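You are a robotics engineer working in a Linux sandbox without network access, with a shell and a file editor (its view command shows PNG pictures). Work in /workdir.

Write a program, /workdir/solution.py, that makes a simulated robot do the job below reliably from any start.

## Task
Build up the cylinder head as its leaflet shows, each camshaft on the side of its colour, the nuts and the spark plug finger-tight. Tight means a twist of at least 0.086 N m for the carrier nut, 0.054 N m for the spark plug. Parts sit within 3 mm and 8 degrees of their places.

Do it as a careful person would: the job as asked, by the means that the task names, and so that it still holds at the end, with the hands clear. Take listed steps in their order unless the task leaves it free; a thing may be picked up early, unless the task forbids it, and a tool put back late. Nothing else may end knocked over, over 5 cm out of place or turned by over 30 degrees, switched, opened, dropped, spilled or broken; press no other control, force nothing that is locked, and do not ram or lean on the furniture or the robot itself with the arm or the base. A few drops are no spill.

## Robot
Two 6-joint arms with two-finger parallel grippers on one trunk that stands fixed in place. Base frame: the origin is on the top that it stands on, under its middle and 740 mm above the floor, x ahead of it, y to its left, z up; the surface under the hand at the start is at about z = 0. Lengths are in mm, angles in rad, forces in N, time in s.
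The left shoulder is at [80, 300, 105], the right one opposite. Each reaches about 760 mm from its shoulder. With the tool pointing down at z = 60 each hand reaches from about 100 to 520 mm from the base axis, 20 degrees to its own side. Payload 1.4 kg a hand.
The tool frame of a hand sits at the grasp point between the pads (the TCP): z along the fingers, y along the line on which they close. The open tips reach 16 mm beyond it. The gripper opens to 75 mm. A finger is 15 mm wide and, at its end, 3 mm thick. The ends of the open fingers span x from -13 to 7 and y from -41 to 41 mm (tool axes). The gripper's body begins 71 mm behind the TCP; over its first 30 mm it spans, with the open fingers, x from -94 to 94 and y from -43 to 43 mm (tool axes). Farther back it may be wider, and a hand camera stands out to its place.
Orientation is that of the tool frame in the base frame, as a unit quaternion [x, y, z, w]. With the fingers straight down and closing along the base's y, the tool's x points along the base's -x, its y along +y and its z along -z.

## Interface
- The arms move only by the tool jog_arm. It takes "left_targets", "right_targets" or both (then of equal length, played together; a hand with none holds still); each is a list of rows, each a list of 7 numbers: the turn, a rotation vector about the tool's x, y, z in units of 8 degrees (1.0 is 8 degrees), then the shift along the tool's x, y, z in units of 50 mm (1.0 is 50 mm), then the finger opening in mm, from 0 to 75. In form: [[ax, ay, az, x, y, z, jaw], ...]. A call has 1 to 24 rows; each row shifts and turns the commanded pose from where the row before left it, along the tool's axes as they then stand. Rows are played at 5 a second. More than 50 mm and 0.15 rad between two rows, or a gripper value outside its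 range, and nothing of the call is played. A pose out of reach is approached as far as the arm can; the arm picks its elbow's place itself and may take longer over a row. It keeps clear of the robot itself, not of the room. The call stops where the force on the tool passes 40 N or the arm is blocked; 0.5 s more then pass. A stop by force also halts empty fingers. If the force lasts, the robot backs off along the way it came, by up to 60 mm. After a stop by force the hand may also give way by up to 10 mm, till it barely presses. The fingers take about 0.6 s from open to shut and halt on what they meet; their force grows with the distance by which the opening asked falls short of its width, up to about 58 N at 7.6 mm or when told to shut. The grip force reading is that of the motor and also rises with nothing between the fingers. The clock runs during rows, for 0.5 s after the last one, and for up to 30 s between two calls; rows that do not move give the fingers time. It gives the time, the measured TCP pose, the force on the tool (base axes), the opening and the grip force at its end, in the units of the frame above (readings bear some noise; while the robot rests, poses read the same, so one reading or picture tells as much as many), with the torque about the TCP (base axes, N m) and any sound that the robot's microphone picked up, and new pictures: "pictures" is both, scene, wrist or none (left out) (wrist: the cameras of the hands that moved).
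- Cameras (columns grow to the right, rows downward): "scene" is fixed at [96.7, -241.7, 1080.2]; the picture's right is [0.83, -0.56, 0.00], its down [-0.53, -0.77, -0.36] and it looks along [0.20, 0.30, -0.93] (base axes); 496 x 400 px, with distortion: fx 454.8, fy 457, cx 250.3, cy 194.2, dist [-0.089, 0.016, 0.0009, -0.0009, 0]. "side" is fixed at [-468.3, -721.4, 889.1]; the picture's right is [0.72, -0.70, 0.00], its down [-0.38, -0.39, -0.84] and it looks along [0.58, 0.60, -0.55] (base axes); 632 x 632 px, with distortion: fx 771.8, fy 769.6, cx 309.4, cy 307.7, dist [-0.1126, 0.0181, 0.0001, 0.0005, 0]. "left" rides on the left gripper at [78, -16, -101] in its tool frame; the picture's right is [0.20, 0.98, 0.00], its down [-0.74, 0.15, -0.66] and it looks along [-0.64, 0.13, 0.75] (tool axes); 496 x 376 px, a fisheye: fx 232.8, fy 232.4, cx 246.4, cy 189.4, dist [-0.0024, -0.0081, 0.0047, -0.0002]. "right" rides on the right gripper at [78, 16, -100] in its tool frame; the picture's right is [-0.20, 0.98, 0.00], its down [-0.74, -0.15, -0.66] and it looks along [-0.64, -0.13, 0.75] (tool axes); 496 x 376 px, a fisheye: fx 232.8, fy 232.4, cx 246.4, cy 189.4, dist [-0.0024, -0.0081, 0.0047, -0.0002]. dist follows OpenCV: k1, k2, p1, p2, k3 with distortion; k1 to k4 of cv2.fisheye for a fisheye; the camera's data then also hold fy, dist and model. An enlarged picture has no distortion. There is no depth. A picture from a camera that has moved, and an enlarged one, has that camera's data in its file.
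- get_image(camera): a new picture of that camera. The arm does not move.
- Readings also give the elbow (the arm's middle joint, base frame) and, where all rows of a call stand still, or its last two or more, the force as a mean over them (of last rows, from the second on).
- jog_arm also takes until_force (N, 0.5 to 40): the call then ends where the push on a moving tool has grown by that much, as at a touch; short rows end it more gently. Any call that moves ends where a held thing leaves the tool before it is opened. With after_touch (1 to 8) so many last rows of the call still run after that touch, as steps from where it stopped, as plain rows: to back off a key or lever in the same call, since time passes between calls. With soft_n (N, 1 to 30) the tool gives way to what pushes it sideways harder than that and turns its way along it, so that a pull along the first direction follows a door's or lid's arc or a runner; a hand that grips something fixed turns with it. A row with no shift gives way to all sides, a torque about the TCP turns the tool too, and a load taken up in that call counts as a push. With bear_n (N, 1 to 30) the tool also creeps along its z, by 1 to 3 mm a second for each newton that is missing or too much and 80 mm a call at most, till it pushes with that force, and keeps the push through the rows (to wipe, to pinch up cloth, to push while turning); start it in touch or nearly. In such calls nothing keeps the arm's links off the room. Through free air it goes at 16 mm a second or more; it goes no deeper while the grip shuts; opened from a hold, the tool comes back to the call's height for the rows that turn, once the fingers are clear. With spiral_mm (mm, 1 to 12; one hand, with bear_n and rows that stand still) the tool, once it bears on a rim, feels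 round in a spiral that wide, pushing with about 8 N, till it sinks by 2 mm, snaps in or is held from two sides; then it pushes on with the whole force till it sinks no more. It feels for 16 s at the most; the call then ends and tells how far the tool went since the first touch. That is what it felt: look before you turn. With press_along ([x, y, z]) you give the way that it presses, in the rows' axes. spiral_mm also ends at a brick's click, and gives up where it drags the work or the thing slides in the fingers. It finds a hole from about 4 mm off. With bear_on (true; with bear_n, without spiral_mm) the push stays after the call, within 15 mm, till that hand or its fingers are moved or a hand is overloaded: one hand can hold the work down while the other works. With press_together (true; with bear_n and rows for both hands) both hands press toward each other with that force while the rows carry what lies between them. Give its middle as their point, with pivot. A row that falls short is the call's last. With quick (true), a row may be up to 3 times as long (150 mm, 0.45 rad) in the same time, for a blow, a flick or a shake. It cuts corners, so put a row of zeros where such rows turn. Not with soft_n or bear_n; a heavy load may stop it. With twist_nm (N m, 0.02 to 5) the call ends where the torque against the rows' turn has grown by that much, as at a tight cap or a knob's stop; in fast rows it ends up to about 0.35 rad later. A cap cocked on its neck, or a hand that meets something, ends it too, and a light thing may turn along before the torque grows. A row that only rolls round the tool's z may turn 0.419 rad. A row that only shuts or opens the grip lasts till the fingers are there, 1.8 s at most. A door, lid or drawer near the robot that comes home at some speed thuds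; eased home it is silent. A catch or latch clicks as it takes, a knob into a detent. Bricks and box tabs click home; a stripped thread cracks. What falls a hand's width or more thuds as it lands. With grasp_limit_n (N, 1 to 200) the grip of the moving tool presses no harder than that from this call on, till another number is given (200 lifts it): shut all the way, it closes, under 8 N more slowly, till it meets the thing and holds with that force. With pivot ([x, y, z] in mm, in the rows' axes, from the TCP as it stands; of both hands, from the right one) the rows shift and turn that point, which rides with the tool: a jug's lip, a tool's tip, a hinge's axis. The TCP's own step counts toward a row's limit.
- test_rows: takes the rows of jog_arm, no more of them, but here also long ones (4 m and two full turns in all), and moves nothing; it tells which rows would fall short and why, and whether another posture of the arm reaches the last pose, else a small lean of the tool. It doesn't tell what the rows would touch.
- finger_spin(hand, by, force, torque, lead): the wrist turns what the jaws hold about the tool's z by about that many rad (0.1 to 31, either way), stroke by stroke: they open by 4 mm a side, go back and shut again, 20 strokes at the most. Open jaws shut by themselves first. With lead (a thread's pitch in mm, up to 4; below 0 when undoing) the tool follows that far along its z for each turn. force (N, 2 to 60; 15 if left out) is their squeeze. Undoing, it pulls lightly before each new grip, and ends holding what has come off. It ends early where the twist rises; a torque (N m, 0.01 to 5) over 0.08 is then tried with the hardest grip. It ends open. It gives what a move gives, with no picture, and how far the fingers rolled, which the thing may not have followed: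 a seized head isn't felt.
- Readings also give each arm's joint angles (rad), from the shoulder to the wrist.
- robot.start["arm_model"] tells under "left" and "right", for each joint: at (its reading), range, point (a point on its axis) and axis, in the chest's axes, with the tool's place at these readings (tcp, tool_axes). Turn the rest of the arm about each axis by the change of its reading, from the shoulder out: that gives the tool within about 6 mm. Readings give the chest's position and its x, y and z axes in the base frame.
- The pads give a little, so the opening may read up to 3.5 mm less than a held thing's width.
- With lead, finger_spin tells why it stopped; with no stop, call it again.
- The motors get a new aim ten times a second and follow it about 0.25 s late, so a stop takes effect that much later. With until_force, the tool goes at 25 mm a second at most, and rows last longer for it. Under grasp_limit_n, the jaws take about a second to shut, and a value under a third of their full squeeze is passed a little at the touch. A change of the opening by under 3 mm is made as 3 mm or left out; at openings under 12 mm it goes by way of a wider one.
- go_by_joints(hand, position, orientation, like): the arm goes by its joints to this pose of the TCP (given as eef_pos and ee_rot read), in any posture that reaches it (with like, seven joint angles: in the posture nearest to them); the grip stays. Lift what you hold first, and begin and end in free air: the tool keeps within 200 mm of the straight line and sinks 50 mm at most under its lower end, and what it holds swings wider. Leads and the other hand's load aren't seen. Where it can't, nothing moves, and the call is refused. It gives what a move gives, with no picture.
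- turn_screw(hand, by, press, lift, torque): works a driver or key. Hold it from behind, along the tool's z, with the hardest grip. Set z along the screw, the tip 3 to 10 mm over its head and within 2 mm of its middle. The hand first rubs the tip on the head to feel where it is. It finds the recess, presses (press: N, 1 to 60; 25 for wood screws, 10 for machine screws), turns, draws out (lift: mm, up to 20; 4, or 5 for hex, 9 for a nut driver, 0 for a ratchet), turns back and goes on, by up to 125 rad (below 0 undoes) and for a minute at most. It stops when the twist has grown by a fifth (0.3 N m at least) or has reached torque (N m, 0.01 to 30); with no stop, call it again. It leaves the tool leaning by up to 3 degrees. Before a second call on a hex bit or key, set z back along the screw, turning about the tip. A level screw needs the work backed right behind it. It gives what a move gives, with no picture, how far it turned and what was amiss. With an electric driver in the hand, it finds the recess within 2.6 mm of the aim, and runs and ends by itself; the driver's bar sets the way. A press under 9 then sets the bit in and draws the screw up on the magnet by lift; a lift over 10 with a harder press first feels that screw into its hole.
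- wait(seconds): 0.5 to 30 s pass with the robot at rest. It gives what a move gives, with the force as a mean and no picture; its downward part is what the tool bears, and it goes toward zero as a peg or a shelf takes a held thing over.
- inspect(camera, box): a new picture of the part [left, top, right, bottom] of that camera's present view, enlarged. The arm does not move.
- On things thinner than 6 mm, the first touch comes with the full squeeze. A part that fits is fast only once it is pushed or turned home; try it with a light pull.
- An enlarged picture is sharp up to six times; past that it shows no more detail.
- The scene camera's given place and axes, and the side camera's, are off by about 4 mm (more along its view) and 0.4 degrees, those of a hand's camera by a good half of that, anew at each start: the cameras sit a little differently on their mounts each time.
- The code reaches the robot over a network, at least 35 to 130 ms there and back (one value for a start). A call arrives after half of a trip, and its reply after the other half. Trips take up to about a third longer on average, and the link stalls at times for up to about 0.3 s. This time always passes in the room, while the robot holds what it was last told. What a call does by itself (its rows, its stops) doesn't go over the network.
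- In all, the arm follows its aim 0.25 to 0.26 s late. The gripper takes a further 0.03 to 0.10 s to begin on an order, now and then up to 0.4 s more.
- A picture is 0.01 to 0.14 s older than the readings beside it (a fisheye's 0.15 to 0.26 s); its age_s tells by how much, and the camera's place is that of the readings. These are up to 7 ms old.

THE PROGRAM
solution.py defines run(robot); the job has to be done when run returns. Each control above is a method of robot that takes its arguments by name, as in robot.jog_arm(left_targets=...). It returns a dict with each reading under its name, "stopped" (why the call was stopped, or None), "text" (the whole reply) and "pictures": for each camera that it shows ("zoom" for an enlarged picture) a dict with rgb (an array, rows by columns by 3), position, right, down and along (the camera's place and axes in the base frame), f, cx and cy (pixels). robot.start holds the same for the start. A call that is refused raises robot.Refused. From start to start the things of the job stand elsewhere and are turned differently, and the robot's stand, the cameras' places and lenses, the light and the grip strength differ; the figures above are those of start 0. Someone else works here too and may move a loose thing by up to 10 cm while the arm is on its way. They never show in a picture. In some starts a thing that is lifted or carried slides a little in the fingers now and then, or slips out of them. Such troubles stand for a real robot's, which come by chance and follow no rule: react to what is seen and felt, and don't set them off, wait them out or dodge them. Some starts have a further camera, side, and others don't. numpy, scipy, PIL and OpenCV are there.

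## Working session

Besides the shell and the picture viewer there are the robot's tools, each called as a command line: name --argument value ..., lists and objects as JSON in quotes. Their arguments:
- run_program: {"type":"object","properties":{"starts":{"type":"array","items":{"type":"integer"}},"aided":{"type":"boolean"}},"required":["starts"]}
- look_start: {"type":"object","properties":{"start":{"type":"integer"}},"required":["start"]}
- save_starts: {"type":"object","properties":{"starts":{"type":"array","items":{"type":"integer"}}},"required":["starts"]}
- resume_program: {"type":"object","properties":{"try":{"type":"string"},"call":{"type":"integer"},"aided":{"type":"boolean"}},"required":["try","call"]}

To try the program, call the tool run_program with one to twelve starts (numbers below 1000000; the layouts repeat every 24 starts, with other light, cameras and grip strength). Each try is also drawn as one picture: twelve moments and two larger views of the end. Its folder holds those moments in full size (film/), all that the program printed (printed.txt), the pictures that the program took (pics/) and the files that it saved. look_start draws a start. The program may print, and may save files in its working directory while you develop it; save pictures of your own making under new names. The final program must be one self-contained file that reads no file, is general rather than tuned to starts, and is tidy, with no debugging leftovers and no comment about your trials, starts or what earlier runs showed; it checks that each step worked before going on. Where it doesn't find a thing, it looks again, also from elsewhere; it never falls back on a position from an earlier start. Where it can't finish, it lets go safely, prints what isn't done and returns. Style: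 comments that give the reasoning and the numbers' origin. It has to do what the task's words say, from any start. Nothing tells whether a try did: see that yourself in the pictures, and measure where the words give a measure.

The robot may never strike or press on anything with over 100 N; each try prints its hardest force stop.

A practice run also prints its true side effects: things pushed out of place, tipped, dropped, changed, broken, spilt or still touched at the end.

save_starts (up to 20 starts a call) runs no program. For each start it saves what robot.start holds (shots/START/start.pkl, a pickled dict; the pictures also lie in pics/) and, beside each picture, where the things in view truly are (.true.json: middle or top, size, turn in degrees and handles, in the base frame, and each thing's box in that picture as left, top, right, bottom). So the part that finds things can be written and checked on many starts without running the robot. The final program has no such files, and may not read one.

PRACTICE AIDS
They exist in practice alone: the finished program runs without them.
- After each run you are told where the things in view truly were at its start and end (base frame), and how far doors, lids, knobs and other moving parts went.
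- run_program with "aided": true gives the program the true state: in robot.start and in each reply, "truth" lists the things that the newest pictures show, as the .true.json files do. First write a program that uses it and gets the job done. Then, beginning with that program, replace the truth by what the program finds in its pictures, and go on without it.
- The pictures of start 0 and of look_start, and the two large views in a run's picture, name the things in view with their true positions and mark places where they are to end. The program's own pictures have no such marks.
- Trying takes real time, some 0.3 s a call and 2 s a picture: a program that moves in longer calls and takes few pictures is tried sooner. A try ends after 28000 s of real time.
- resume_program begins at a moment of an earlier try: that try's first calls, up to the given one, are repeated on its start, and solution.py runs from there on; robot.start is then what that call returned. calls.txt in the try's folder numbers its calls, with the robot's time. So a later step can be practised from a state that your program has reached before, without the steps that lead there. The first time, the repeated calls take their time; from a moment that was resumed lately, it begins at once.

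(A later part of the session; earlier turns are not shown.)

```bash
cd /workdir; cat src/50_calibrate.py src/30_view.py; ls runs/048_start66/dbg | sed -n 20,60p
```

```text
# ---------------------------------------------------------------------------
# Calibration. The hand and its camera lie some degrees off the readings, as
# if each joint's zero were off; views of the head tell by how much.
# ---------------------------------------------------------------------------
OFFSET_SPREAD = np.array([8, 10, 10, 20, 40, 60]) * 1e-3
FOOT_SPREAD = np.array([10, 10, 6])               # takes up the fixed camera's error too
HEAD_MIDDLE = (0, 0, 75)


def find_mount(arm):
    """Place the camera in the tool frame by how it sees its own open fingers."""
    view = arm.look(apply(arm.pose, (0, 0, 2)), 58)
    view.screens = []
    # The camera's place is least sure along its view.
    guesses = [shift(*arm.camera[:3, 2] * depth) @ arm.pose for depth in range(-9, 10, 3)]
    support, T = search(view, hand_shape(round(arm.gap)), guesses, 7,
                        lambda T: doubt(T, [3, 3, 3, 1e-4, 1e-4, 1e-4]), (0, 0, 10), False, 6)[0]
    if support > 0.6:
        arm.mount = inv(T) @ arm.camera
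    return support > 0.6


def sight_head(view, tool, head, sightings):
    """The head's support and pose in a view. Each earlier sighting narrows down how far off it may seem."""
    if sightings >= 2:
        return search(view, HEAD, [head], 8,
                      lambda T: doubt(T, [3, 3, 3, 0.015, 0.015, 0.015]), HEAD_MIDDLE, False, 6)[0]
    guesses = [tool @ shift(z=z) @ rot_z(a * DEG) @ inv(tool) @ head for a in range(-9, 10, 3) for z in (-8, 0, 8)]
    best = 0.0, head
    # At first the fixed camera's error and the wrist's together may come to 50 mm.
    for x, y in [(0, 0), *polygon(36, 7)][:1 if sightings else None]:
        best = max(best, search(view, HEAD, [shift(x, y) @ T for T in guesses], 25,
                                lambda T: doubt(T, [8, 8, 8, 0.05, 0.05, 0.05]), HEAD_MIDDLE, False, 6)[0],
                   key=lambda found: found[0])
        if best[0] > 0.7:
            break
    return best


def solve_offsets(arm, sightings, head):
    """Fit an arm's offsets, and its foot's place, to (link angles, head in the camera's frame) pairs."""
    # A single view is good to about 0.4 mm and 0.1 degree, the joints' play included.
    noise = np.array([0.4, 0.4, 0.4, 0.002, 0.002, 0.002])
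    spread = np.r_[OFFSET_SPREAD, FOOT_SPREAD]

    def misses(x):
        return np.concatenate([to_step(inv(forward(links + x[:6], arm.base + x[6:])) @ head
                                       @ inv(arm.mount @ seen)) / noise
                               for links, seen in sightings] + [x / spread])

    x = least_squares(misses, np.r_[arm.offsets, arm.foot - arm.base], x_scale=spread, loss="soft_l1", f_scale=2.0).x
    arm.offsets, arm.foot = x[:6], arm.base + x[6:]
    log("  resid", np.abs(misses(x)[:-9].reshape(-1, 6)).max(axis=0))  # DEV

# ---------------------------------------------------------------------------
# Pictures, and fitting shapes to their edges.
# ---------------------------------------------------------------------------
NARROWING = (2, 1.5, 1, 0.6, 0.4, 0.3)            # a fit's reaches (mm), down to about a pixel of a close look


def camera_pose(picture):
    axes = np.array([picture["right"], picture["down"], picture["along"]], float).T
    u, _, vt = np.linalg.svd(axes)
    return pose(u @ vt, picture["position"])


class View:
    """An enlarged picture (a pinhole view) and the best known pose of its camera."""
    DIRECTIONS = 12

    def __init__(self, picture, camera, screens=()):
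        self.rgb = np.asarray(picture["rgb"])
        self.f = float(picture["f"])
        self.centre = np.array([picture["cx"], picture["cy"]], float)
        self.size = np.array(self.rgb.shape[1::-1])
        self.camera = camera
        self.screens = list(screens)          # (shape, pose) of what may stand in the way
        # The root evens out the contrast of edges in shadow and in light.
        tone = cv2.GaussianBlur(np.sqrt(self.rgb.astype(np.float32) * 255), (0, 0), 0.7)
        self.gx = cv2.Scharr(tone, cv2.CV_32F, 1, 0, scale=1 / 32)
        self.gy = cv2.Scharr(tone, cv2.CV_32F, 0, 1, scale=1 / 32)
        self._maps = {}

    def masked(self, shrink, wanted, height=PLATE_TOP + 4):
        """A smaller view without screens, which has edges only where a level is wanted and not hidden."""
        size = self.size // shrink
        cx, cy = (self.centre + 0.5) / shrink - 0.5
        rgb = cv2.resize(self.rgb[:shrink * size[1], :shrink * size[0]], size, interpolation=cv2.INTER_AREA)
        view = View({"rgb": rgb, "f": self.f / shrink, "cx": cx, "cy": cy}, self.camera)
        pixels = np.stack(np.meshgrid(*[(np.arange(64) + 0.5) * n / 64 for n in size]), axis=-1)
        points = view.on_plane(pixels.reshape(-1, 2), height)
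        shown = (self.unhidden(points) & wanted(points)).reshape(64, 64).astype(np.uint8)
        view.mask = cv2.resize(cv2.dilate(shown, np.ones((3, 3))), size, interpolation=cv2.INTER_NEAREST)
        view.gx, view.gy = view.gx * view.mask[..., None], view.gy * view.mask[..., None]
        return view

    def project(self, points):
        local = apply(inv(self.camera), points)
        return self.centre + self.f * local[..., :2] / np.maximum(local[..., 2:], 1e-3)

    def inside(self, pixels, margin=2):
        return ((pixels >= margin) & (pixels <= self.size - 1 - margin)).all(axis=-1)

    def ray(self, pixels):
        xy = (np.asarray(pixels, float) - self.centre) / self.f
        return unit(np.concatenate([xy, np.ones_like(xy[..., :1])], axis=-1)) @ self.camera[:3, :3].T

    def on_plane(self, pixels, z):
        eye, ray = self.camera[:3, 3], self.ray(pixels)
        return eye + ray * (z - eye[2]) / np.minimum(ray[..., 2:], -1e-3)

    def scale(self, point):
        """Pixels to the millimetre at a point, or at several."""
        return self.f / np.maximum(apply(inv(self.camera), point)[..., 2], 1e-3)

    def colours(self, points, measure):
        """A measure of the colour at each of some points; 0 outside the picture."""
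        pixels = self.project(np.reshape(points, (1, -1, 3))).astype(np.float32)
        return measure(cv2.remap(self.rgb, pixels, None, cv2.INTER_LINEAR)[0])

    def unhidden(self, points):
        return unhidden(self.screens, self.camera[:3, 3], points)

    def outline(self, shape, T):
        """A shape's visible edge samples: own points, pixels, and normals in the picture."""
        points, tangents = shape.edges(apply(inv(T), self.camera[:3, 3]))
        world = apply(T, points)
        pixels = self.project(world)
        along = unit(self.project(world + 0.1 * tangents @ T[:3, :3].T) - pixels)
        keep = self.inside(pixels)
        keep[keep] = self.unhidden(world[keep])
        return points[keep], pixels[keep], along[keep, ::-1] * (1, -1)

    def _slopes(self, pixels):
        flat = pixels.reshape(len(pixels), -1, 2).astype(np.float32)
        return [cv2.remap(g, flat, None, cv2.INTER_LINEAR).reshape(*pixels.shape[:-1], 3)
                for g in (self.gx, self.gy)]

    def nearest_edges(self, pixels, normals, reach):
        """For each sample the offset of the best edge along its normal, and its strength (0..1)."""
        steps = np.arange(-reach - 0.5, reach + 0.75, 0.5)
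        tangents = normals[:, ::-1] * (-1, 1)
        grid = (pixels[:, None, None] + steps[:, None, None] * normals[:, None, None]
                + np.array([-1.5, 0, 1.5])[:, None] * tangents[:, None, None])
        gx, gy = (g.mean(axis=2) for g in self._slopes(grid))
        across = norm(gx * normals[:, None, :1] + gy * normals[:, None, 1:])
        along = norm(gx * tangents[:, None, :1] + gy * tangents[:, None, 1:])
        before, at, after = across[:, :-2], across[:, 1:-1], across[:, 2:]
        # An edge counts by how far its slope across outweighs twice its slope along;
        # the grain of the pictures reaches about 2.
        clear = np.maximum(at - 2 * along[:, 1:-1] - 1.5, 0)
        strength = np.where((at >= before) & (at > after), clear / (clear + 4), 0)
        best = np.argmax(strength * np.exp(-0.5 * (steps[1:-1] / (0.7 * reach)) ** 2), axis=1)
        i = np.arange(len(best)), best
        bend = np.minimum(before[i] - 2 * at[i] + after[i], -1e-6)
        return steps[1:-1][best] + np.clip(0.25 * (before[i] - after[i]) / bend, -0.5, 0.5), strength[i]

    def support(self, shape, T, within=0.3):
        """The share of a shape's visible samples with an edge within so many mm, and their count."""
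        _, pixels, normals = self.outline(shape, T)
        if len(pixels) < 8:
            return 0.0, len(pixels)
        reach = max(1.0, round(2 * within * self.scale(T[:3, 3])) / 2)
        _, strength = self.nearest_edges(pixels, normals, reach)
        return float(np.minimum(strength / 0.4, 1).mean()), len(pixels)

    def edge_maps(self, spread):
        """For each direction, how much better an edge of it is near a pixel than is usual there."""
        if spread not in self._maps:
            maps = []
            xx, xy, yy = ((a * b).sum(axis=2) for a, b in
                          ((self.gx, self.gx), (self.gx, self.gy), (self.gy, self.gy)))
            disc = cv2.getStructuringElement(cv2.MORPH_ELLIPSE, (2 * spread + 1,) * 2)
            for k in range(self.DIRECTIONS):
                c, s = math.cos(k * np.pi / self.DIRECTIONS), math.sin(k * np.pi / self.DIRECTIONS)
                across = np.maximum(c * c * xx + 2 * c * s * xy + s * s * yy, 0)
                clear = np.maximum(np.sqrt(across) - 2 * np.sqrt(np.maximum(xx + yy - across, 0)) - 1.5, 0)
                near = cv2.GaussianBlur(cv2.dilate(clear / (clear + 4), disc), (0, 0), 0.5 + spread / 2)
                maps.append(near - 0.7 * cv2.blur(near, (12 * spread + 9,) * 2))
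            self._maps[spread] = np.array(maps)
        return self._maps[spread]

    def slide(self, shape, T, reach, spread):
        """How well the outline fits at each shift of up to reach pixels: an array, rows down."""
        _, pixels, normals = self.outline(shape, T)
        score = np.zeros((2 * reach + 1,) * 2, np.float32)
        maps = self.edge_maps(spread)
        kinds = np.round(np.arctan2(normals[:, 1], normals[:, 0]) * self.DIRECTIONS / np.pi).astype(int)
        for (x, y), kind in zip(np.round(pixels).astype(int), kinds % self.DIRECTIONS):
            x0, y0 = max(x - reach, 0), max(y - reach, 0)
            part = maps[kind, y0:y + reach + 1, x0:x + reach + 1]
            x0, y0 = x0 - x + reach, y0 - y + reach
            score[y0:y0 + part.shape[0], x0:x0 + part.shape[1]] += part
        return score / max(len(pixels), 8)


def peaks(score, count, apart):
    """The best local maxima of a score map as (value, (x, y) from the map's middle)."""
    tops = np.argwhere(score >= cv2.dilate(score, np.ones((2 * apart + 1,) * 2, np.uint8)))
    values = score[tuple(tops.T)]
    return [(float(values[i]), tops[i, ::-1] - np.array(score.shape[::-1]) // 2)
            for i in np.argsort(-values)[:count]]


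def doubt(T, spread, frame=None):
    """Covariance of a pose in its own axes, from three shifts and three turns in another frame's."""
    if frame is None:
        frame = pose(None, T[:3, 3])
    rel = inv(T) @ frame
    carry = np.zeros((6, 6))
    carry[:3, :3] = carry[3:, 3:] = rel[:3, :3]
    carry[:3, 3:] = np.cross(rel[:3, 3], rel[:3, :3].T).T
    return carry @ np.diag(np.square(spread)) @ carry.T


def fit(view, shape, T, covariance, reaches):
    """Move a shape onto the edges in a view, and give its pose.

    T is where it is expected and covariance how far off that may be; reaches are the distances
    in mm over which edges are sought, round by round.
    """
    prior, now = np.linalg.inv(covariance), T
    for reach in reaches:
        points, pixels, normals = view.outline(shape, now)
        if len(points) < 6:
            break
        in_pixels = max(1.5, round(2 * reach * view.scale(now[:3, 3])) / 2)
        misses, weights = view.nearest_edges(pixels, normals, in_pixels)
        to_camera = inv(view.camera) @ now
        local = apply(to_camera, points)
        pull = np.c_[normals, -(normals * local[:, :2]).sum(axis=1) / local[:, 2]]
        pull = (pull * view.f / local[:, 2:]) @ to_camera[:3, :3]
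        slopes, width = np.c_[pull, np.cross(points, pull)], max(0.5, in_pixels / 4)
        off, step = to_step(inv(T) @ now), np.zeros(6)
        # An edge that stays far from the others' consensus belongs to something else, and fades out.
        for slack in (4, 2, 1, 1, 1):
            w = weights / (1 + ((misses - slopes @ step) / (slack * width)) ** 2) ** 2 / (2 * width) ** 2
            step = np.linalg.solve(slopes.T @ (slopes * w[:, None]) + prior, slopes.T @ (w * misses) - prior @ off)
        now = now @ from_step(step)
    return now


def search(view, shape, guesses, reach, covariance, anchor, level=True, keep=4):
    """Find a shape within reach (mm) of one of some poses: some (support, pose), the best first.

    The outline is slid over the picture and the best few places are fitted. With level the
    shape slides at its height, else square to the line of sight. anchor is its middle.
    """
    found, eye = [], view.camera[:3, 3]
    for T in guesses:
        middle = apply(T, anchor)
        scale = view.scale(middle)
        spread = int(np.clip(round(0.6 * scale), 1, 4))
        for value, offset in peaks(view.slide(shape, T, int(reach * scale) + 1, spread), keep, 2 * spread + 1):
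            pixel = view.project(middle) + offset
            moved = view.on_plane(pixel, middle[2]) if level else eye + view.ray(pixel) * norm(middle - eye)
            found.append((value, shift(*(moved - middle)) @ T, max(1.0, 2.5 / scale)))
    fits = [fit(view, shape, T, covariance(T), wide * np.array(NARROWING))
            for _, T, wide in sorted(found, key=lambda f: -f[0])[:keep]]
    return sorted(((view.support(shape, T)[0], T) for T in fits), key=lambda f: -f[0])


def raw_pixels(lens, local):
    """Where points in a camera's frame lie in its plain, distorted picture."""
    off_axis, k = norm(local[..., :2])[..., None] + 1e-9, lens["dist"]
    if lens["model"] == "fisheye":
        a = np.arctan2(off_axis, local[..., 2:])
        radius = a * (1 + k[0] * a ** 2 + k[1] * a ** 4 + k[2] * a ** 6 + k[3] * a ** 8)
    else:
        a = np.minimum(off_axis / np.maximum(local[..., 2:], 1e-3), 1.2)
        radius = a * (1 + k[0] * a ** 2 + k[1] * a ** 4)
    return local[..., :2] / off_axis * radius * (lens["f"], lens["fy"]) + (lens["cx"], lens["cy"])


def enlarge(robot, name, camera, point, radius):
    """An enlarged picture of a ball round a point, or None if little of it is in view."""
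    lens = robot.start["pictures"][name]
    local = apply(inv(camera), point)
    across = turn_onto(EZ, unit(local))[:3, :2]
    rim = raw_pixels(lens, local + polygon(radius, 16) @ across.T)
    size = lens["rgb"].shape[1::-1]
    low, high = np.clip(rim.min(axis=0), 0, size), np.clip(rim.max(axis=0) + 1, 0, size)
    if local[2] <= 0 or (high - low < np.maximum(0.4 * np.ptp(rim, axis=0), 12)).any():
        return None
    return robot.inspect(camera=name, box=[int(v) for v in (*low, *high)])["pictures"]["zoom"]


def in_sight(robot, name, camera, points, margin):
    """Which points lie in a camera's plain picture, by a margin of pixels."""
    lens = robot.start["pictures"][name]
    local = apply(inv(camera), points)
    pixels, size = raw_pixels(lens, local), np.array(lens["rgb"].shape[1::-1])
    return (local[:, 2] > 0) & ((pixels > margin) & (pixels < size - margin)).all(axis=1)
0069_part.jpg
0072_head.jpg
0073_head.jpg
0074.pkl
0074_part.jpg
0079.pkl
0079_part.jpg
0089.pkl
0089_part.jpg
0112.pkl
0112_part.jpg
0114.pkl
0114_part.jpg
0118_held.jpg
0128.pkl
0128_find.jpg
0128_part.jpg
0137_cal.jpg
0140_cal.jpg
0143_cal.jpg
0146_cal.jpg
0149_cal.jpg
0152_cal.jpg
0155_cal.jpg
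0160_cal.jpg
0163_cal.jpg
0166_cal.jpg
0169_cal.jpg
0172_cal.jpg
0175_cal.jpg
0178_cal.jpg
0183_cal.jpg
0186_cal.jpg
0189_cal.jpg
0192_cal.jpg
0195_cal.jpg
0198_cal.jpg
0201_cal.jpg
0206_cal.jpg
0209_cal.jpg
0212_cal.jpg
```

```bash
cd /workdir; python3 -c "
import cv2,numpy as np
ims=[cv2.resize(cv2.imread(f'runs/048_start66/dbg/{n:04d}_cal.jpg'),(500,400)) for n in (137,140,143,546,551,554)]
cv2.imwrite('w/t.png',np.vstack([np.hstack(ims[:3]),np.hstack(ims[3:])]))"
```

```text
(no output)
```

View /workdir/w/t.png

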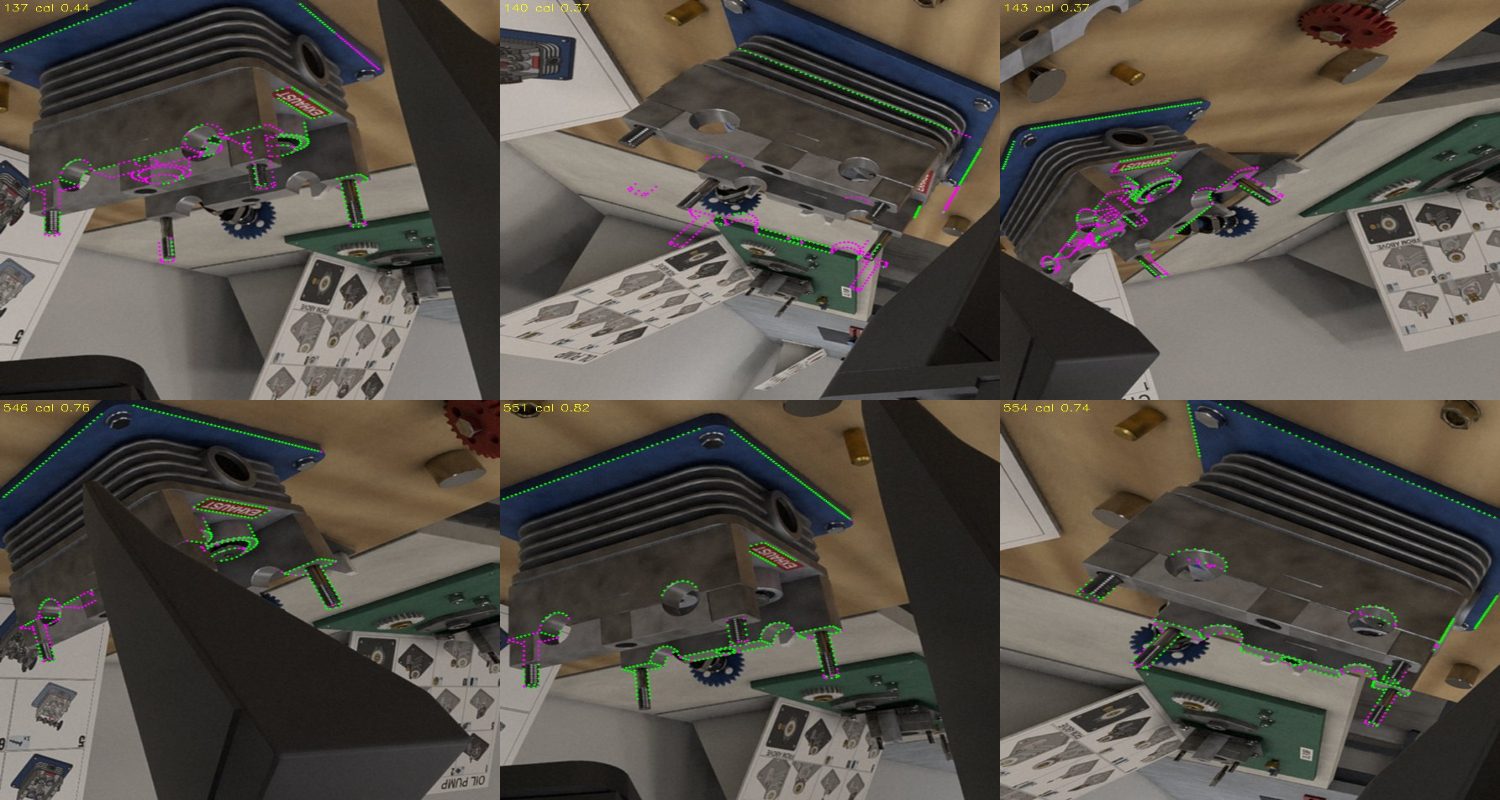

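```bash
cd /workdir; cat src/65_world.py src/75_closeup.py src/20_shape.py
```

```text
class World:
    """What is known of the bench: the head, and the parts, loose or seated."""

    def __init__(self, bench, arms):
        self.bench, self.head, self.parts = bench, bench.head, []
        self.trunk = Shape(8.0)                   # the arms' feet, and the mast, which leans back
        self.trunk.prism(np.eye(4), 56, 0, 60)
        self.trunk.prism(rot_y(-11 * DEG), 40, 0, 500)
        for arm in arms:
            self.trunk.prism(shift(*arm.base[:2]), 44, 0, 150)
        # Places where a part may lie, and how likely each is to hold one that has not been seen.
        places = grid(np.arange(-300, 321, 20), np.arange(-360, 321, 20), PLATE_TOP + 1).reshape(-1, 3)
        places = apply(self.head, places[HEAD.distance(places) > 0.5])
        places = places[bench.free(places, -8) & (self.trunk.distance(places) > 5) & (places[:, 0] > 20)]
        top = apply(self.head, grid(np.arange(-60, 61, 20), np.arange(-60, 61, 20), STUD_TOP + 7)).reshape(-1, 3)
        self.places, self.chances = np.vstack([places, top]), np.r_[np.ones(len(places)), np.zeros(len(top))]
        self.lost = []                            # parts that were struck off, of kinds that are still lacking
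        self.faint, self.surveys = [], 0          # finds not yet believed, and the surveys since all was known
        self.failures = []                        # poses of a tool at which a step went wrong

    def space(self, without=None):
        things = [Thing(HEAD, self.head), Thing(self.trunk, np.eye(4))] + [p for p in self.parts if p is not without]
        return Space(things, self.bench.blocks)

    def screens(self, without=None):
        fixed = self.bench.fittings + [(self.trunk, np.eye(4)), (HEAD, self.head)]
        return fixed + [(p.shape, p.pose) for p in self.parts if p is not without]

    def landmark(self, bare):
        """The shape that tells where the head is, and what may hide it.

        The carriers cover most of the head's top, so they count as part of it; but they have half a
        millimetre of play, so for an aim it is taken bare.
        """
        shape, screens = HEAD, self.bench.fittings + [(self.trunk, np.eye(4))]
        for part in self.parts:
            if part.kind is CARRIER and part.seated and not bare:
                shape = shape.joined(CARRIER.outline, inv(self.head) @ part.pose)
            else:
                screens.append((part.shape, part.pose))
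        return shape, screens

    def loose(self, kind, colour=None):
        return [p for p in self.parts if p.kind is kind and colour in (None, p.colour) and not p.seated]

    def lacks(self, kind, colour=None):
        known = [p.colour for p in self.parts if p.kind is kind]
        return len(known) < kind.count and not (kind is CAMSHAFT and colour in known)

    def on_head(self, points):
        local = apply(inv(self.head), points)
        return (np.abs(local[..., :2]).max(axis=-1) < PLATE_HALF) & (local[..., 2] > DECK_TOP)

    def lose(self, part):
        """Strike off a part that is not where it was thought. Pushed or dropped, it has seldom gone far."""
        # The plug is only found by its stand, which may have been moved with it.
        self.parts = [p for p in self.parts if p is not part and not (part.kind is PLUG and p.kind is STAND)]
        # One that was only ever seen faintly may not have been there at all; then the search goes on as before.
        if part.sure and not self.lost:
            self.chances = 0.05 * (self.places[:, 2] < DECK_TOP)
        near = np.exp(-0.5 * (norm(self.places[:, :2] - part.middle[:2]) / 90) ** 2) * (1.0 if part.sure else 0.1)
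        near *= self.places[:, 2] < part.middle[2] + DECK_TOP
        # A place where it was sought in vain before counts for less each time.
        self.chances = np.maximum(self.chances, near * 0.5 ** sum(norm(p.middle - part.middle) < 40 for p in self.lost))
        self.lost.append(part)

    def fits_in(self, part):
        """Whether a part that was just seen stands clear of all that is known, and so is not one of them."""
        return all((other.seated or other.shape.distance(apply(inv(other.pose), part.middle[None]))[0] > 3)
                   and (other.kind is not part.kind or norm(other.middle - part.middle) > 14) for other in self.parts)

    def believes(self, part):
        """A faint find counts only after a search for a better one, and the later where one has misled before."""
        mistakes = sum(not p.sure and norm(p.middle - part.middle) < 15 for p in self.lost)
        return part.sure or part.merit > part.kind.least + SURE_MERIT * (1 + mistakes - self.surveys / 4)

    def guesses(self, view, masked, kind):
        """Lists of poses at which to try for a part in a view, given its masked copies."""
        lost = [p for p in self.lost if p.kind is kind]
        high = any(p.middle[2] > DECK_TOP for p in lost)      # it may have fallen onto the head
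        if high:
            yield [lost[0].pose] + [self.head @ seat for other, _, seat in STEPS if other is kind]
        if kind is PLUG:
            # From above it is just some rings; but it can only stand in one of the stand's bosses.
            # A stand that is partly hidden may have been placed a boss too far.
            yield [stand.pose @ shift(x, 0, 11) for stand in self.loose(STAND) for x in (0, -38, 38, -76, 76)]
            return
        if kind is CAMSHAFT:
            yield [rack.pose @ slot for rack in self.loose(RACK) for slot in RACK_SLOTS]
        rests = kind.rests + kind.falls * bool(lost)
        yield likely_poses(masked[int(kind.long)], kind, rests)
        if kind.long and high:
            yield likely_poses(view.masked(2, self.on_head, WALL_TOP + 12), kind,
                               [(shift(z=WALL_TOP - 8) @ T, period) for T, period in rests])

    def survey(self, views):
        """Add the missing parts that some views show. Large things come first, for they hide small ones."""
        own = [view.screens for view in views]
        masked, faint = {}, []
        for view, screens in zip(views, own):
            view.screens = screens + self.screens()
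            masked[view] = [view.masked(shrink, lambda points: self.bench.free(points, -30)) for shrink in (1, 2)]
            seen = view.inside(view.project(self.places), 20) & view.unhidden(self.places)
            # At under 1.5 pixels to the millimetre, small parts are more and more often overlooked.
            self.chances[seen] *= np.interp(view.scale(self.places[seen]), (0.5, 1.5), (0.9, 0.15))
        for kind in filter(self.lacks, KINDS):
            found = [p for p in self.faint if p.kind is kind]
            fallen = kind.long and any(p.kind is kind for p in self.lost)
            for view, screens in zip(views, own):
                view.screens = screens + self.screens()
                for guesses in self.guesses(view, masked[view], kind):
                    found += sweep(view, kind, guesses, self.bench, fallen)
            for part in sorted(found, key=lambda p: -p.merit):
                if self.lacks(kind, part.colour) and self.fits_in(part):
                    (self.parts if self.believes(part) else faint).append(part)
                    log(" found" if self.believes(part) else " faint", kind.name, part.colour or "", part.middle.round(), part.merit)  # DEV
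                elif self.fits_in(part): log(" spare", kind.name, part.colour or "", part.middle.round(), part.merit)  # DEV
            self.rest_camshafts()
        self.faint = [p for p in faint if self.lacks(p.kind) and self.fits_in(p)]
        self.surveys = (self.surveys + 1) * any(map(self.lacks, KINDS))

    def rest_camshafts(self):
        """From afar a camshaft's height hardly shows; one that seems to lie in the rest's V-blocks does."""
        for part, rack, slot in itertools.product(self.loose(CAMSHAFT), self.loose(RACK), RACK_SLOTS):
            T = rack.pose @ slot
            if not part.tries and norm((T - part.pose)[:2, 3]) < 25 and T[:3, 1] @ part.pose[:3, 1] > 0.97:
                part.pose = T

    def discount(self, places):
        """Places that were tried for count for less, even if they were not seen, so that the search moves on."""
        self.chances[norm(self.places[:, None] - places).min(axis=1) < 1] *= 0.6

    def likeliest(self):
        """The places round the one where a missing part most likely lies, and their chances."""
        near = norm(self.places[:, None] - self.places) < 95
        chosen = near[np.argmax(near @ self.chances)]
        return self.places[chosen], self.chances[chosen]


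# ---------------------------------------------------------------------------
# Close looks at one part.
# ---------------------------------------------------------------------------
def camshaft_roll(T):
    """How far a camshaft's noses are rolled away from straight up."""
    return math.atan2(-T[2, 0], T[2, 2])


def carrier_roll(T):
    """How many degrees a carrier is rolled away from lying on its nearest face."""
    return wrap(math.atan2(T[2, 1], T[2, 2]) / DEG, 90)


def best_of(view, shape, poses, covariance, reaches, count):
    """Of a row of poses, fit those that a view bears out better than their neighbours; the best (support, pose)."""
    scores = np.array([view.support(shape, T, 0.55)[0] for T in poses])
    tops = np.flatnonzero((scores >= np.roll(scores, 1)) & (scores >= np.roll(scores, -1)))
    fits = [fit(view, shape, poses[k], covariance(poses[k]), reaches) for k in tops[np.argsort(-scores[tops])[:count]]]
    log("   best", [(round(camshaft_roll(P) / DEG), round(view.support(shape, P)[0], 2)) for P in fits]) if count > 4 else 0  # DEV
    return max(((view.support(shape, T)[0], T) for T in fits), key=lambda f: f[0])


def leanings(T, kind, turns, tips, rises):
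    """A pose turned about the vertical, tipped along its length and raised, in all ways (degrees, mm)."""
    length = T[:3, int(kind is CAMSHAFT)]
    frame = shift(*apply(T, kind.middle)) @ rot_z(math.atan2(length[1], length[0]))
    return [shift(z=rise) @ frame @ rot_z(turn * DEG) @ rot_y(tip * DEG) @ inv(frame) @ T
            for turn, tip, rise in itertools.product(turns, tips, rises)]


def locate(view, kind, T, reach, askew, on_head):
    """A part within reach of where it is thought to lie, turned any way: its support and pose."""
    height = 5.0 if askew and reach > 6 else 2.0
    tilt = 0.05 if kind is CAMSHAFT or on_head and kind is not NUT else 0.005
    # A round part shows no turn; a nut's is sought in steps, a long part's is known to a few degrees.
    turn = 0.2 if kind is NUT else 0.05 if kind.long else 1e-3

    # A camshaft may have rolled. A fallen carrier lies on one of its faces, but one end may be propped up.
    own = np.diag([0, 0, 0, 0, 0.2, 0] if kind is CAMSHAFT else [0, 0, 0, 0, 0.05 * askew, 0.05 * askew]) ** 2
    if kind is CARRIER and askew:
        T = T @ rolled(-carrier_roll(T))

    def covariance(P):
        return lying_doubt(P, kind, 4, height, tilt, turn) + own

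    def best(guesses, reach, keep):
        if kind is not CAMSHAFT:
            return search(view, kind.shape, guesses, reach, covariance, kind.middle, keep=keep)[0]
        axes = search(view, CAMSHAFT_ANY_ROLL, guesses, reach, covariance, kind.middle, keep=keep)[:keep // 4]
        return max((best_of(view, kind.shape, [axis @ rot_y(a * DEG) for a in range(0, 360, 2)], covariance,
                            NARROWING[1:], 10) for _, axis in axes), key=lambda found: found[0])

    first = kind.long and reach > 6
    if kind is NUT:
        guesses = [T @ rot_z(a * DEG) for a in range(-24, 25, 12)]
    else:
        guesses = leanings(T, kind, (0, -3, 3)[:1 + 2 * first], (0, -4.5)[:1 + (first and kind is CAMSHAFT)], [0])
    found = best(guesses, reach, 4)
    if found[0] < min(kind.least + 0.2, 0.72):
        # The hand may be farther off in height than is usual, and a long part may lean on something.
        guesses = (leanings(T, kind, (-10, -5, 0, 5, 10), (-14, -7, 0, 7, 14), (-4, 10)) if first
                   else [shift(z=z) @ P for P in guesses for z in (-6, 6)])
        if first and kind is CARRIER and askew:
            guesses += [P @ rolled(face) for P in guesses for face in (90, -90)]
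        other = best(guesses, reach + 4, 12 if first else 4)
        found = other if other[0] > found[0] + 0.05 else found
    if kind is CARRIER and askew:
        # It looks much the same on any of its faces; but on the studs it cannot lie on its side.
        for P in [found[1] @ rolled(face) for face in ((180,) if on_head else (90, 180, -90))]:
            P = fit(view, kind.shape, P, covariance(P), NARROWING)
            log("   faces", found[0], view.support(kind.shape, P)[0])  # DEV
            found = max(found, (view.support(kind.shape, P)[0] - 0.015, P), key=lambda f: f[0])
    return found


def locate_held(arm):
    """The held part's support, its pose in the tool frame, and the support of the pose that it had.

    Between flat pads it can only slide along them and tip about the line on which they close.
    A picture hardly tells how far off it is, so a slide straight down is believed most readily.
    """
    kind, tool = arm.part.kind, arm.pose
    expected, across = tool @ arm.hold, tool[:3, 1]
    view = arm.look(apply(expected, kind.middle), kind.radius + 10)
    view.screens = view.screens[:1]
    down = unit(across * across[2] - EZ)
    pads = pose(np.c_[np.cross(across, down), across, down], apply(tool, (0, 0, 10)))
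    own = np.diag([0, 0, 0, 0, 0.01 * (kind is CAMSHAFT), 0.01 * (kind is NUT)])
    # A lobe's nose may be on either side of the middle, and a long part shows its slant well.
    aside, slant = (1.0, 0.02) if kind.long else (0.3, 0.005)

    def covariance(sideways, tip):
        return lambda T: doubt(T, [sideways, aside, 3, slant, tip, slant], pads) + own

    slid = [shift(*down * length) @ expected for length in np.arange(-5, 10, 0.5)]
    support, T = best_of(view, kind.shape, slid, covariance(0.6, 0.015),
                         (1.5, 1.0) * bool(kind.long) + (0.8, 0.6, 0.4, 0.3), 4)
    # A small part that was pushed against the rim of its seat may have tipped a long way.
    tips = (0, -5, 5) + (-14, 14, -24, 24) * (arm.part.misses > 0 and not kind.long)
    tipped = [pads @ rot_y(a * DEG) @ inv(pads) @ expected for a in tips]
    other = search(view, kind.shape, tipped, 9, covariance(2, 0.06), kind.middle, False, 6)[0]
    log("   loose", support, other[0], to_step(inv(T) @ other[1]) * [1, 1, 1, 57, 57, 57])  # DEV
    if other[0] > support + 0.08:
        support, T = other
    if kind is CAMSHAFT:                          # the jaws may have squeezed it round
        other = best_of(view, kind.shape, [T @ rot_y(a * DEG) for a in range(-40, 41, 2)], covariance(0.6, 0.015),
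                        NARROWING[1:], 4)
        log("   rolled", support, other[0], to_step(inv(T) @ other[1])[4] / DEG)  # DEV
        if other[0] > support + 0.04:
            support, T = other
    show(view, [(kind.shape, T)], f"held {support:.2f}", kind.name, expected, tool)  # DEV
    return support, inv(tool) @ T, view.support(kind.shape, expected)[0]


def offset(part, seat):
    """A part's shift from a seat, in the seat's axes, and its angle to it."""
    rel = inv(seat) @ part.pose
    if part.kind.long:
        return rel[:3, 3], min(norm(to_step(rel @ turn)[3:]) for turn in part.kind.turns)
    return rel[:3, 3], angle_between(rel[:3, 2], EZ)

# ---------------------------------------------------------------------------
# Shapes: the edges that a camera sees of a thing, and convex solids that
# serve both to hide edges and to keep the hand clear of it.
# ---------------------------------------------------------------------------
def polygon(radius, sides, turn=0.0):
    a = turn + np.arange(sides) * 2 * np.pi / sides
    return radius * np.c_[np.cos(a), np.sin(a)]


class Solid:
    """The convex hull of some corners."""

    def __init__(self, corners):
        self.corners = np.asarray(corners, float)
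        hull = ConvexHull(self.corners)
        planes = np.unique(hull.equations.round(6), axis=0)
        self.normals, self.offsets = planes[:, :3], planes[:, 3]
        self.triangles = self.corners[hull.simplices]
        self.low, self.high = self.corners.min(axis=0), self.corners.max(axis=0)

    def skin(self, spacing):
        """Points all over the surface, no farther apart than spacing."""
        points = []
        for a, b, c in self.triangles:
            n = int(np.ceil(max(norm(b - a), norm(c - a), norm(c - b)) / spacing))
            i, j = np.tril_indices(n + 1)
            points.append(a + np.outer(i / n, b - a) + np.outer(j / n, c - b))
        return np.vstack(points)

    def distance(self, points):
        """How far points lie outside (a lower bound beyond corners); < 0 inside."""
        return (points @ self.normals.T + self.offsets).max(axis=1)

    def hides(self, eye, points, grow):
        """Whether the solid, grown by so much, stands between eye and points."""
        start = self.normals @ eye + self.offsets - grow
        slope = (points - eye) @ self.normals.T
        at = -start / np.where(np.abs(slope) < 1e-9, 1e-9, slope)
        enter = np.where(slope < 0, at, 0).max(axis=1)
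        leave = np.where(slope >= 0, at, 1).min(axis=1)
        return np.maximum(enter, 0) < np.minimum(leave, 1)


class Shape:
    """Edge samples (points with tangents), round walls and solids of one thing."""

    def __init__(self, spacing):
        self.spacing = spacing
        self.points, self.tangents = np.zeros((0, 3)), np.zeros((0, 3))
        self.walls, self.solids = [], []

    def _add(self, points, tangents):
        self.points = np.vstack([self.points, points])
        self.tangents = np.vstack([self.tangents, np.broadcast_to(tangents, points.shape)])

    def _fractions(self, length, least=1):
        n = max(least, int(round(round(length, 0) / self.spacing)))
        return (np.arange(n)[:, None] + 0.5) / n

    def line(self, *corners):
        for a, b in zip(np.array(corners[:-1], float), np.array(corners[1:], float)):
            self._add(a + (b - a) * self._fractions(norm(b - a)), unit(b - a))

    def arc(self, T, radius, start=0.0, end=2 * np.pi):
        """Part of a circle round the z axis of T."""
        a = start + (end - start) * self._fractions(radius * (end - start), 4)
        x, y = T[:3, 0], T[:3, 1]
        self._add(T[:3, 3] + radius * (np.cos(a) * x + np.sin(a) * y), np.cos(a) * y - np.sin(a) * x)

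    def box(self, low, high):
        self.solids.append(Solid([(x, y, z) for x in (low[0], high[0]) for y in (low[1], high[1])
                                  for z in (low[2], high[2])]))

    def prism(self, T, radius, z0, z1, sides=12):
        self.solids.append(Solid(apply(T, [(x, y, z) for x, y in polygon(radius, sides) for z in (z0, z1)])))

    def cylinder(self, T, radius, z0, z1, rims=(True, True)):
        """A cylinder round the z axis of T: its rims, its outline and its solid."""
        for z, shown in zip((z0, z1), rims):
            if shown:
                self.arc(T @ shift(z=z), radius)
        heights = z0 + (z1 - z0) * self._fractions(z1 - z0)
        self.walls.append((T[:3, 3] + heights * T[:3, 2], T[:3, 2], radius))
        self.prism(T, radius, z0, z1, 16)

    def extrusion(self, T, outline, z0, z1, uprights=True):
        """A convex outline (x, y) drawn out along the z axis of T."""
        low, high = (apply(T, [(x, y, z) for x, y in outline]) for z in (z0, z1))
        for rim in (low, high):
            self.line(*rim, rim[0])
        for ends in zip(low, high) if uprights else ():
            self.line(*ends)
        self.solids.append(Solid([*low, *high]))

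    def joined(self, other, T):
        """A new shape: this one, and fixed to it another that has no round walls."""
        s = Shape(self.spacing)
        s._add(self.points, self.tangents)
        s._add(apply(T, other.points), other.tangents @ T[:3, :3].T)
        s.walls, s.solids = self.walls, self.solids + [Solid(apply(T, solid.corners)) for solid in other.solids]
        return s

    def edges(self, eye):
        """The samples that can be seen from eye, given in the shape's own frame."""
        points, tangents = [self.points], [self.tangents]
        for middles, axis, radius in self.walls:
            out = eye - middles[0]
            out -= axis * (out @ axis)
            if norm(out) > 1.5 * radius:
                c = radius / norm(out)
                across = np.sqrt(1 - c * c) * np.cross(axis, unit(out))
                for side in (-1, 1):
                    points.append(middles + radius * (c * unit(out) + side * across))
                    tangents.append(np.broadcast_to(axis, middles.shape))
        points, tangents = np.vstack(points), np.vstack(tangents)
        seen = ~self.hides(eye, points, -0.25)
        return points[seen], tangents[seen]

    def hides(self, eye, points, grow):
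        hidden = np.zeros(len(points), bool)
        middle, radius = self.ball
        along = np.maximum(unit(points - eye) @ (middle - eye), 0)
        if (norm(middle - eye) ** 2 - along ** 2 < (radius + abs(grow)) ** 2).any():
            for solid in self.solids:
                hidden |= solid.hides(eye, points, grow)
        return hidden

    def distance(self, points):
        return np.min([solid.distance(points) for solid in self.solids], axis=0)

    @cached_property
    def corners(self):
        return np.vstack([solid.corners for solid in self.solids])

    @cached_property
    def ball(self):
        middle = (self.corners.min(axis=0) + self.corners.max(axis=0)) / 2
        return middle, norm(self.corners - middle).max()

    @cached_property
    def skin(self):
        """Points over the outer surface, about 1.5 spacings apart."""
        points = np.vstack([solid.skin(self.spacing) for solid in self.solids])
        points = points[self.distance(points) > -0.3]
        points = points[np.argsort(-points[:, 2])]          # of each cell the highest is kept
        cells = np.floor(points / (1.5 * self.spacing)).astype(int)
        return np.vstack([self.corners, points[np.unique(cells, axis=0, return_index=True)[1]]])



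def unhidden(screens, eye, points, grow=1.0):
    """Which points an eye sees past some (shape, pose) pairs."""
    seen = np.ones(len(points), bool)
    for shape, T in screens:
        back = inv(T)
        seen &= ~shape.hides(apply(back, eye), apply(back, points), grow)
    return seen
```

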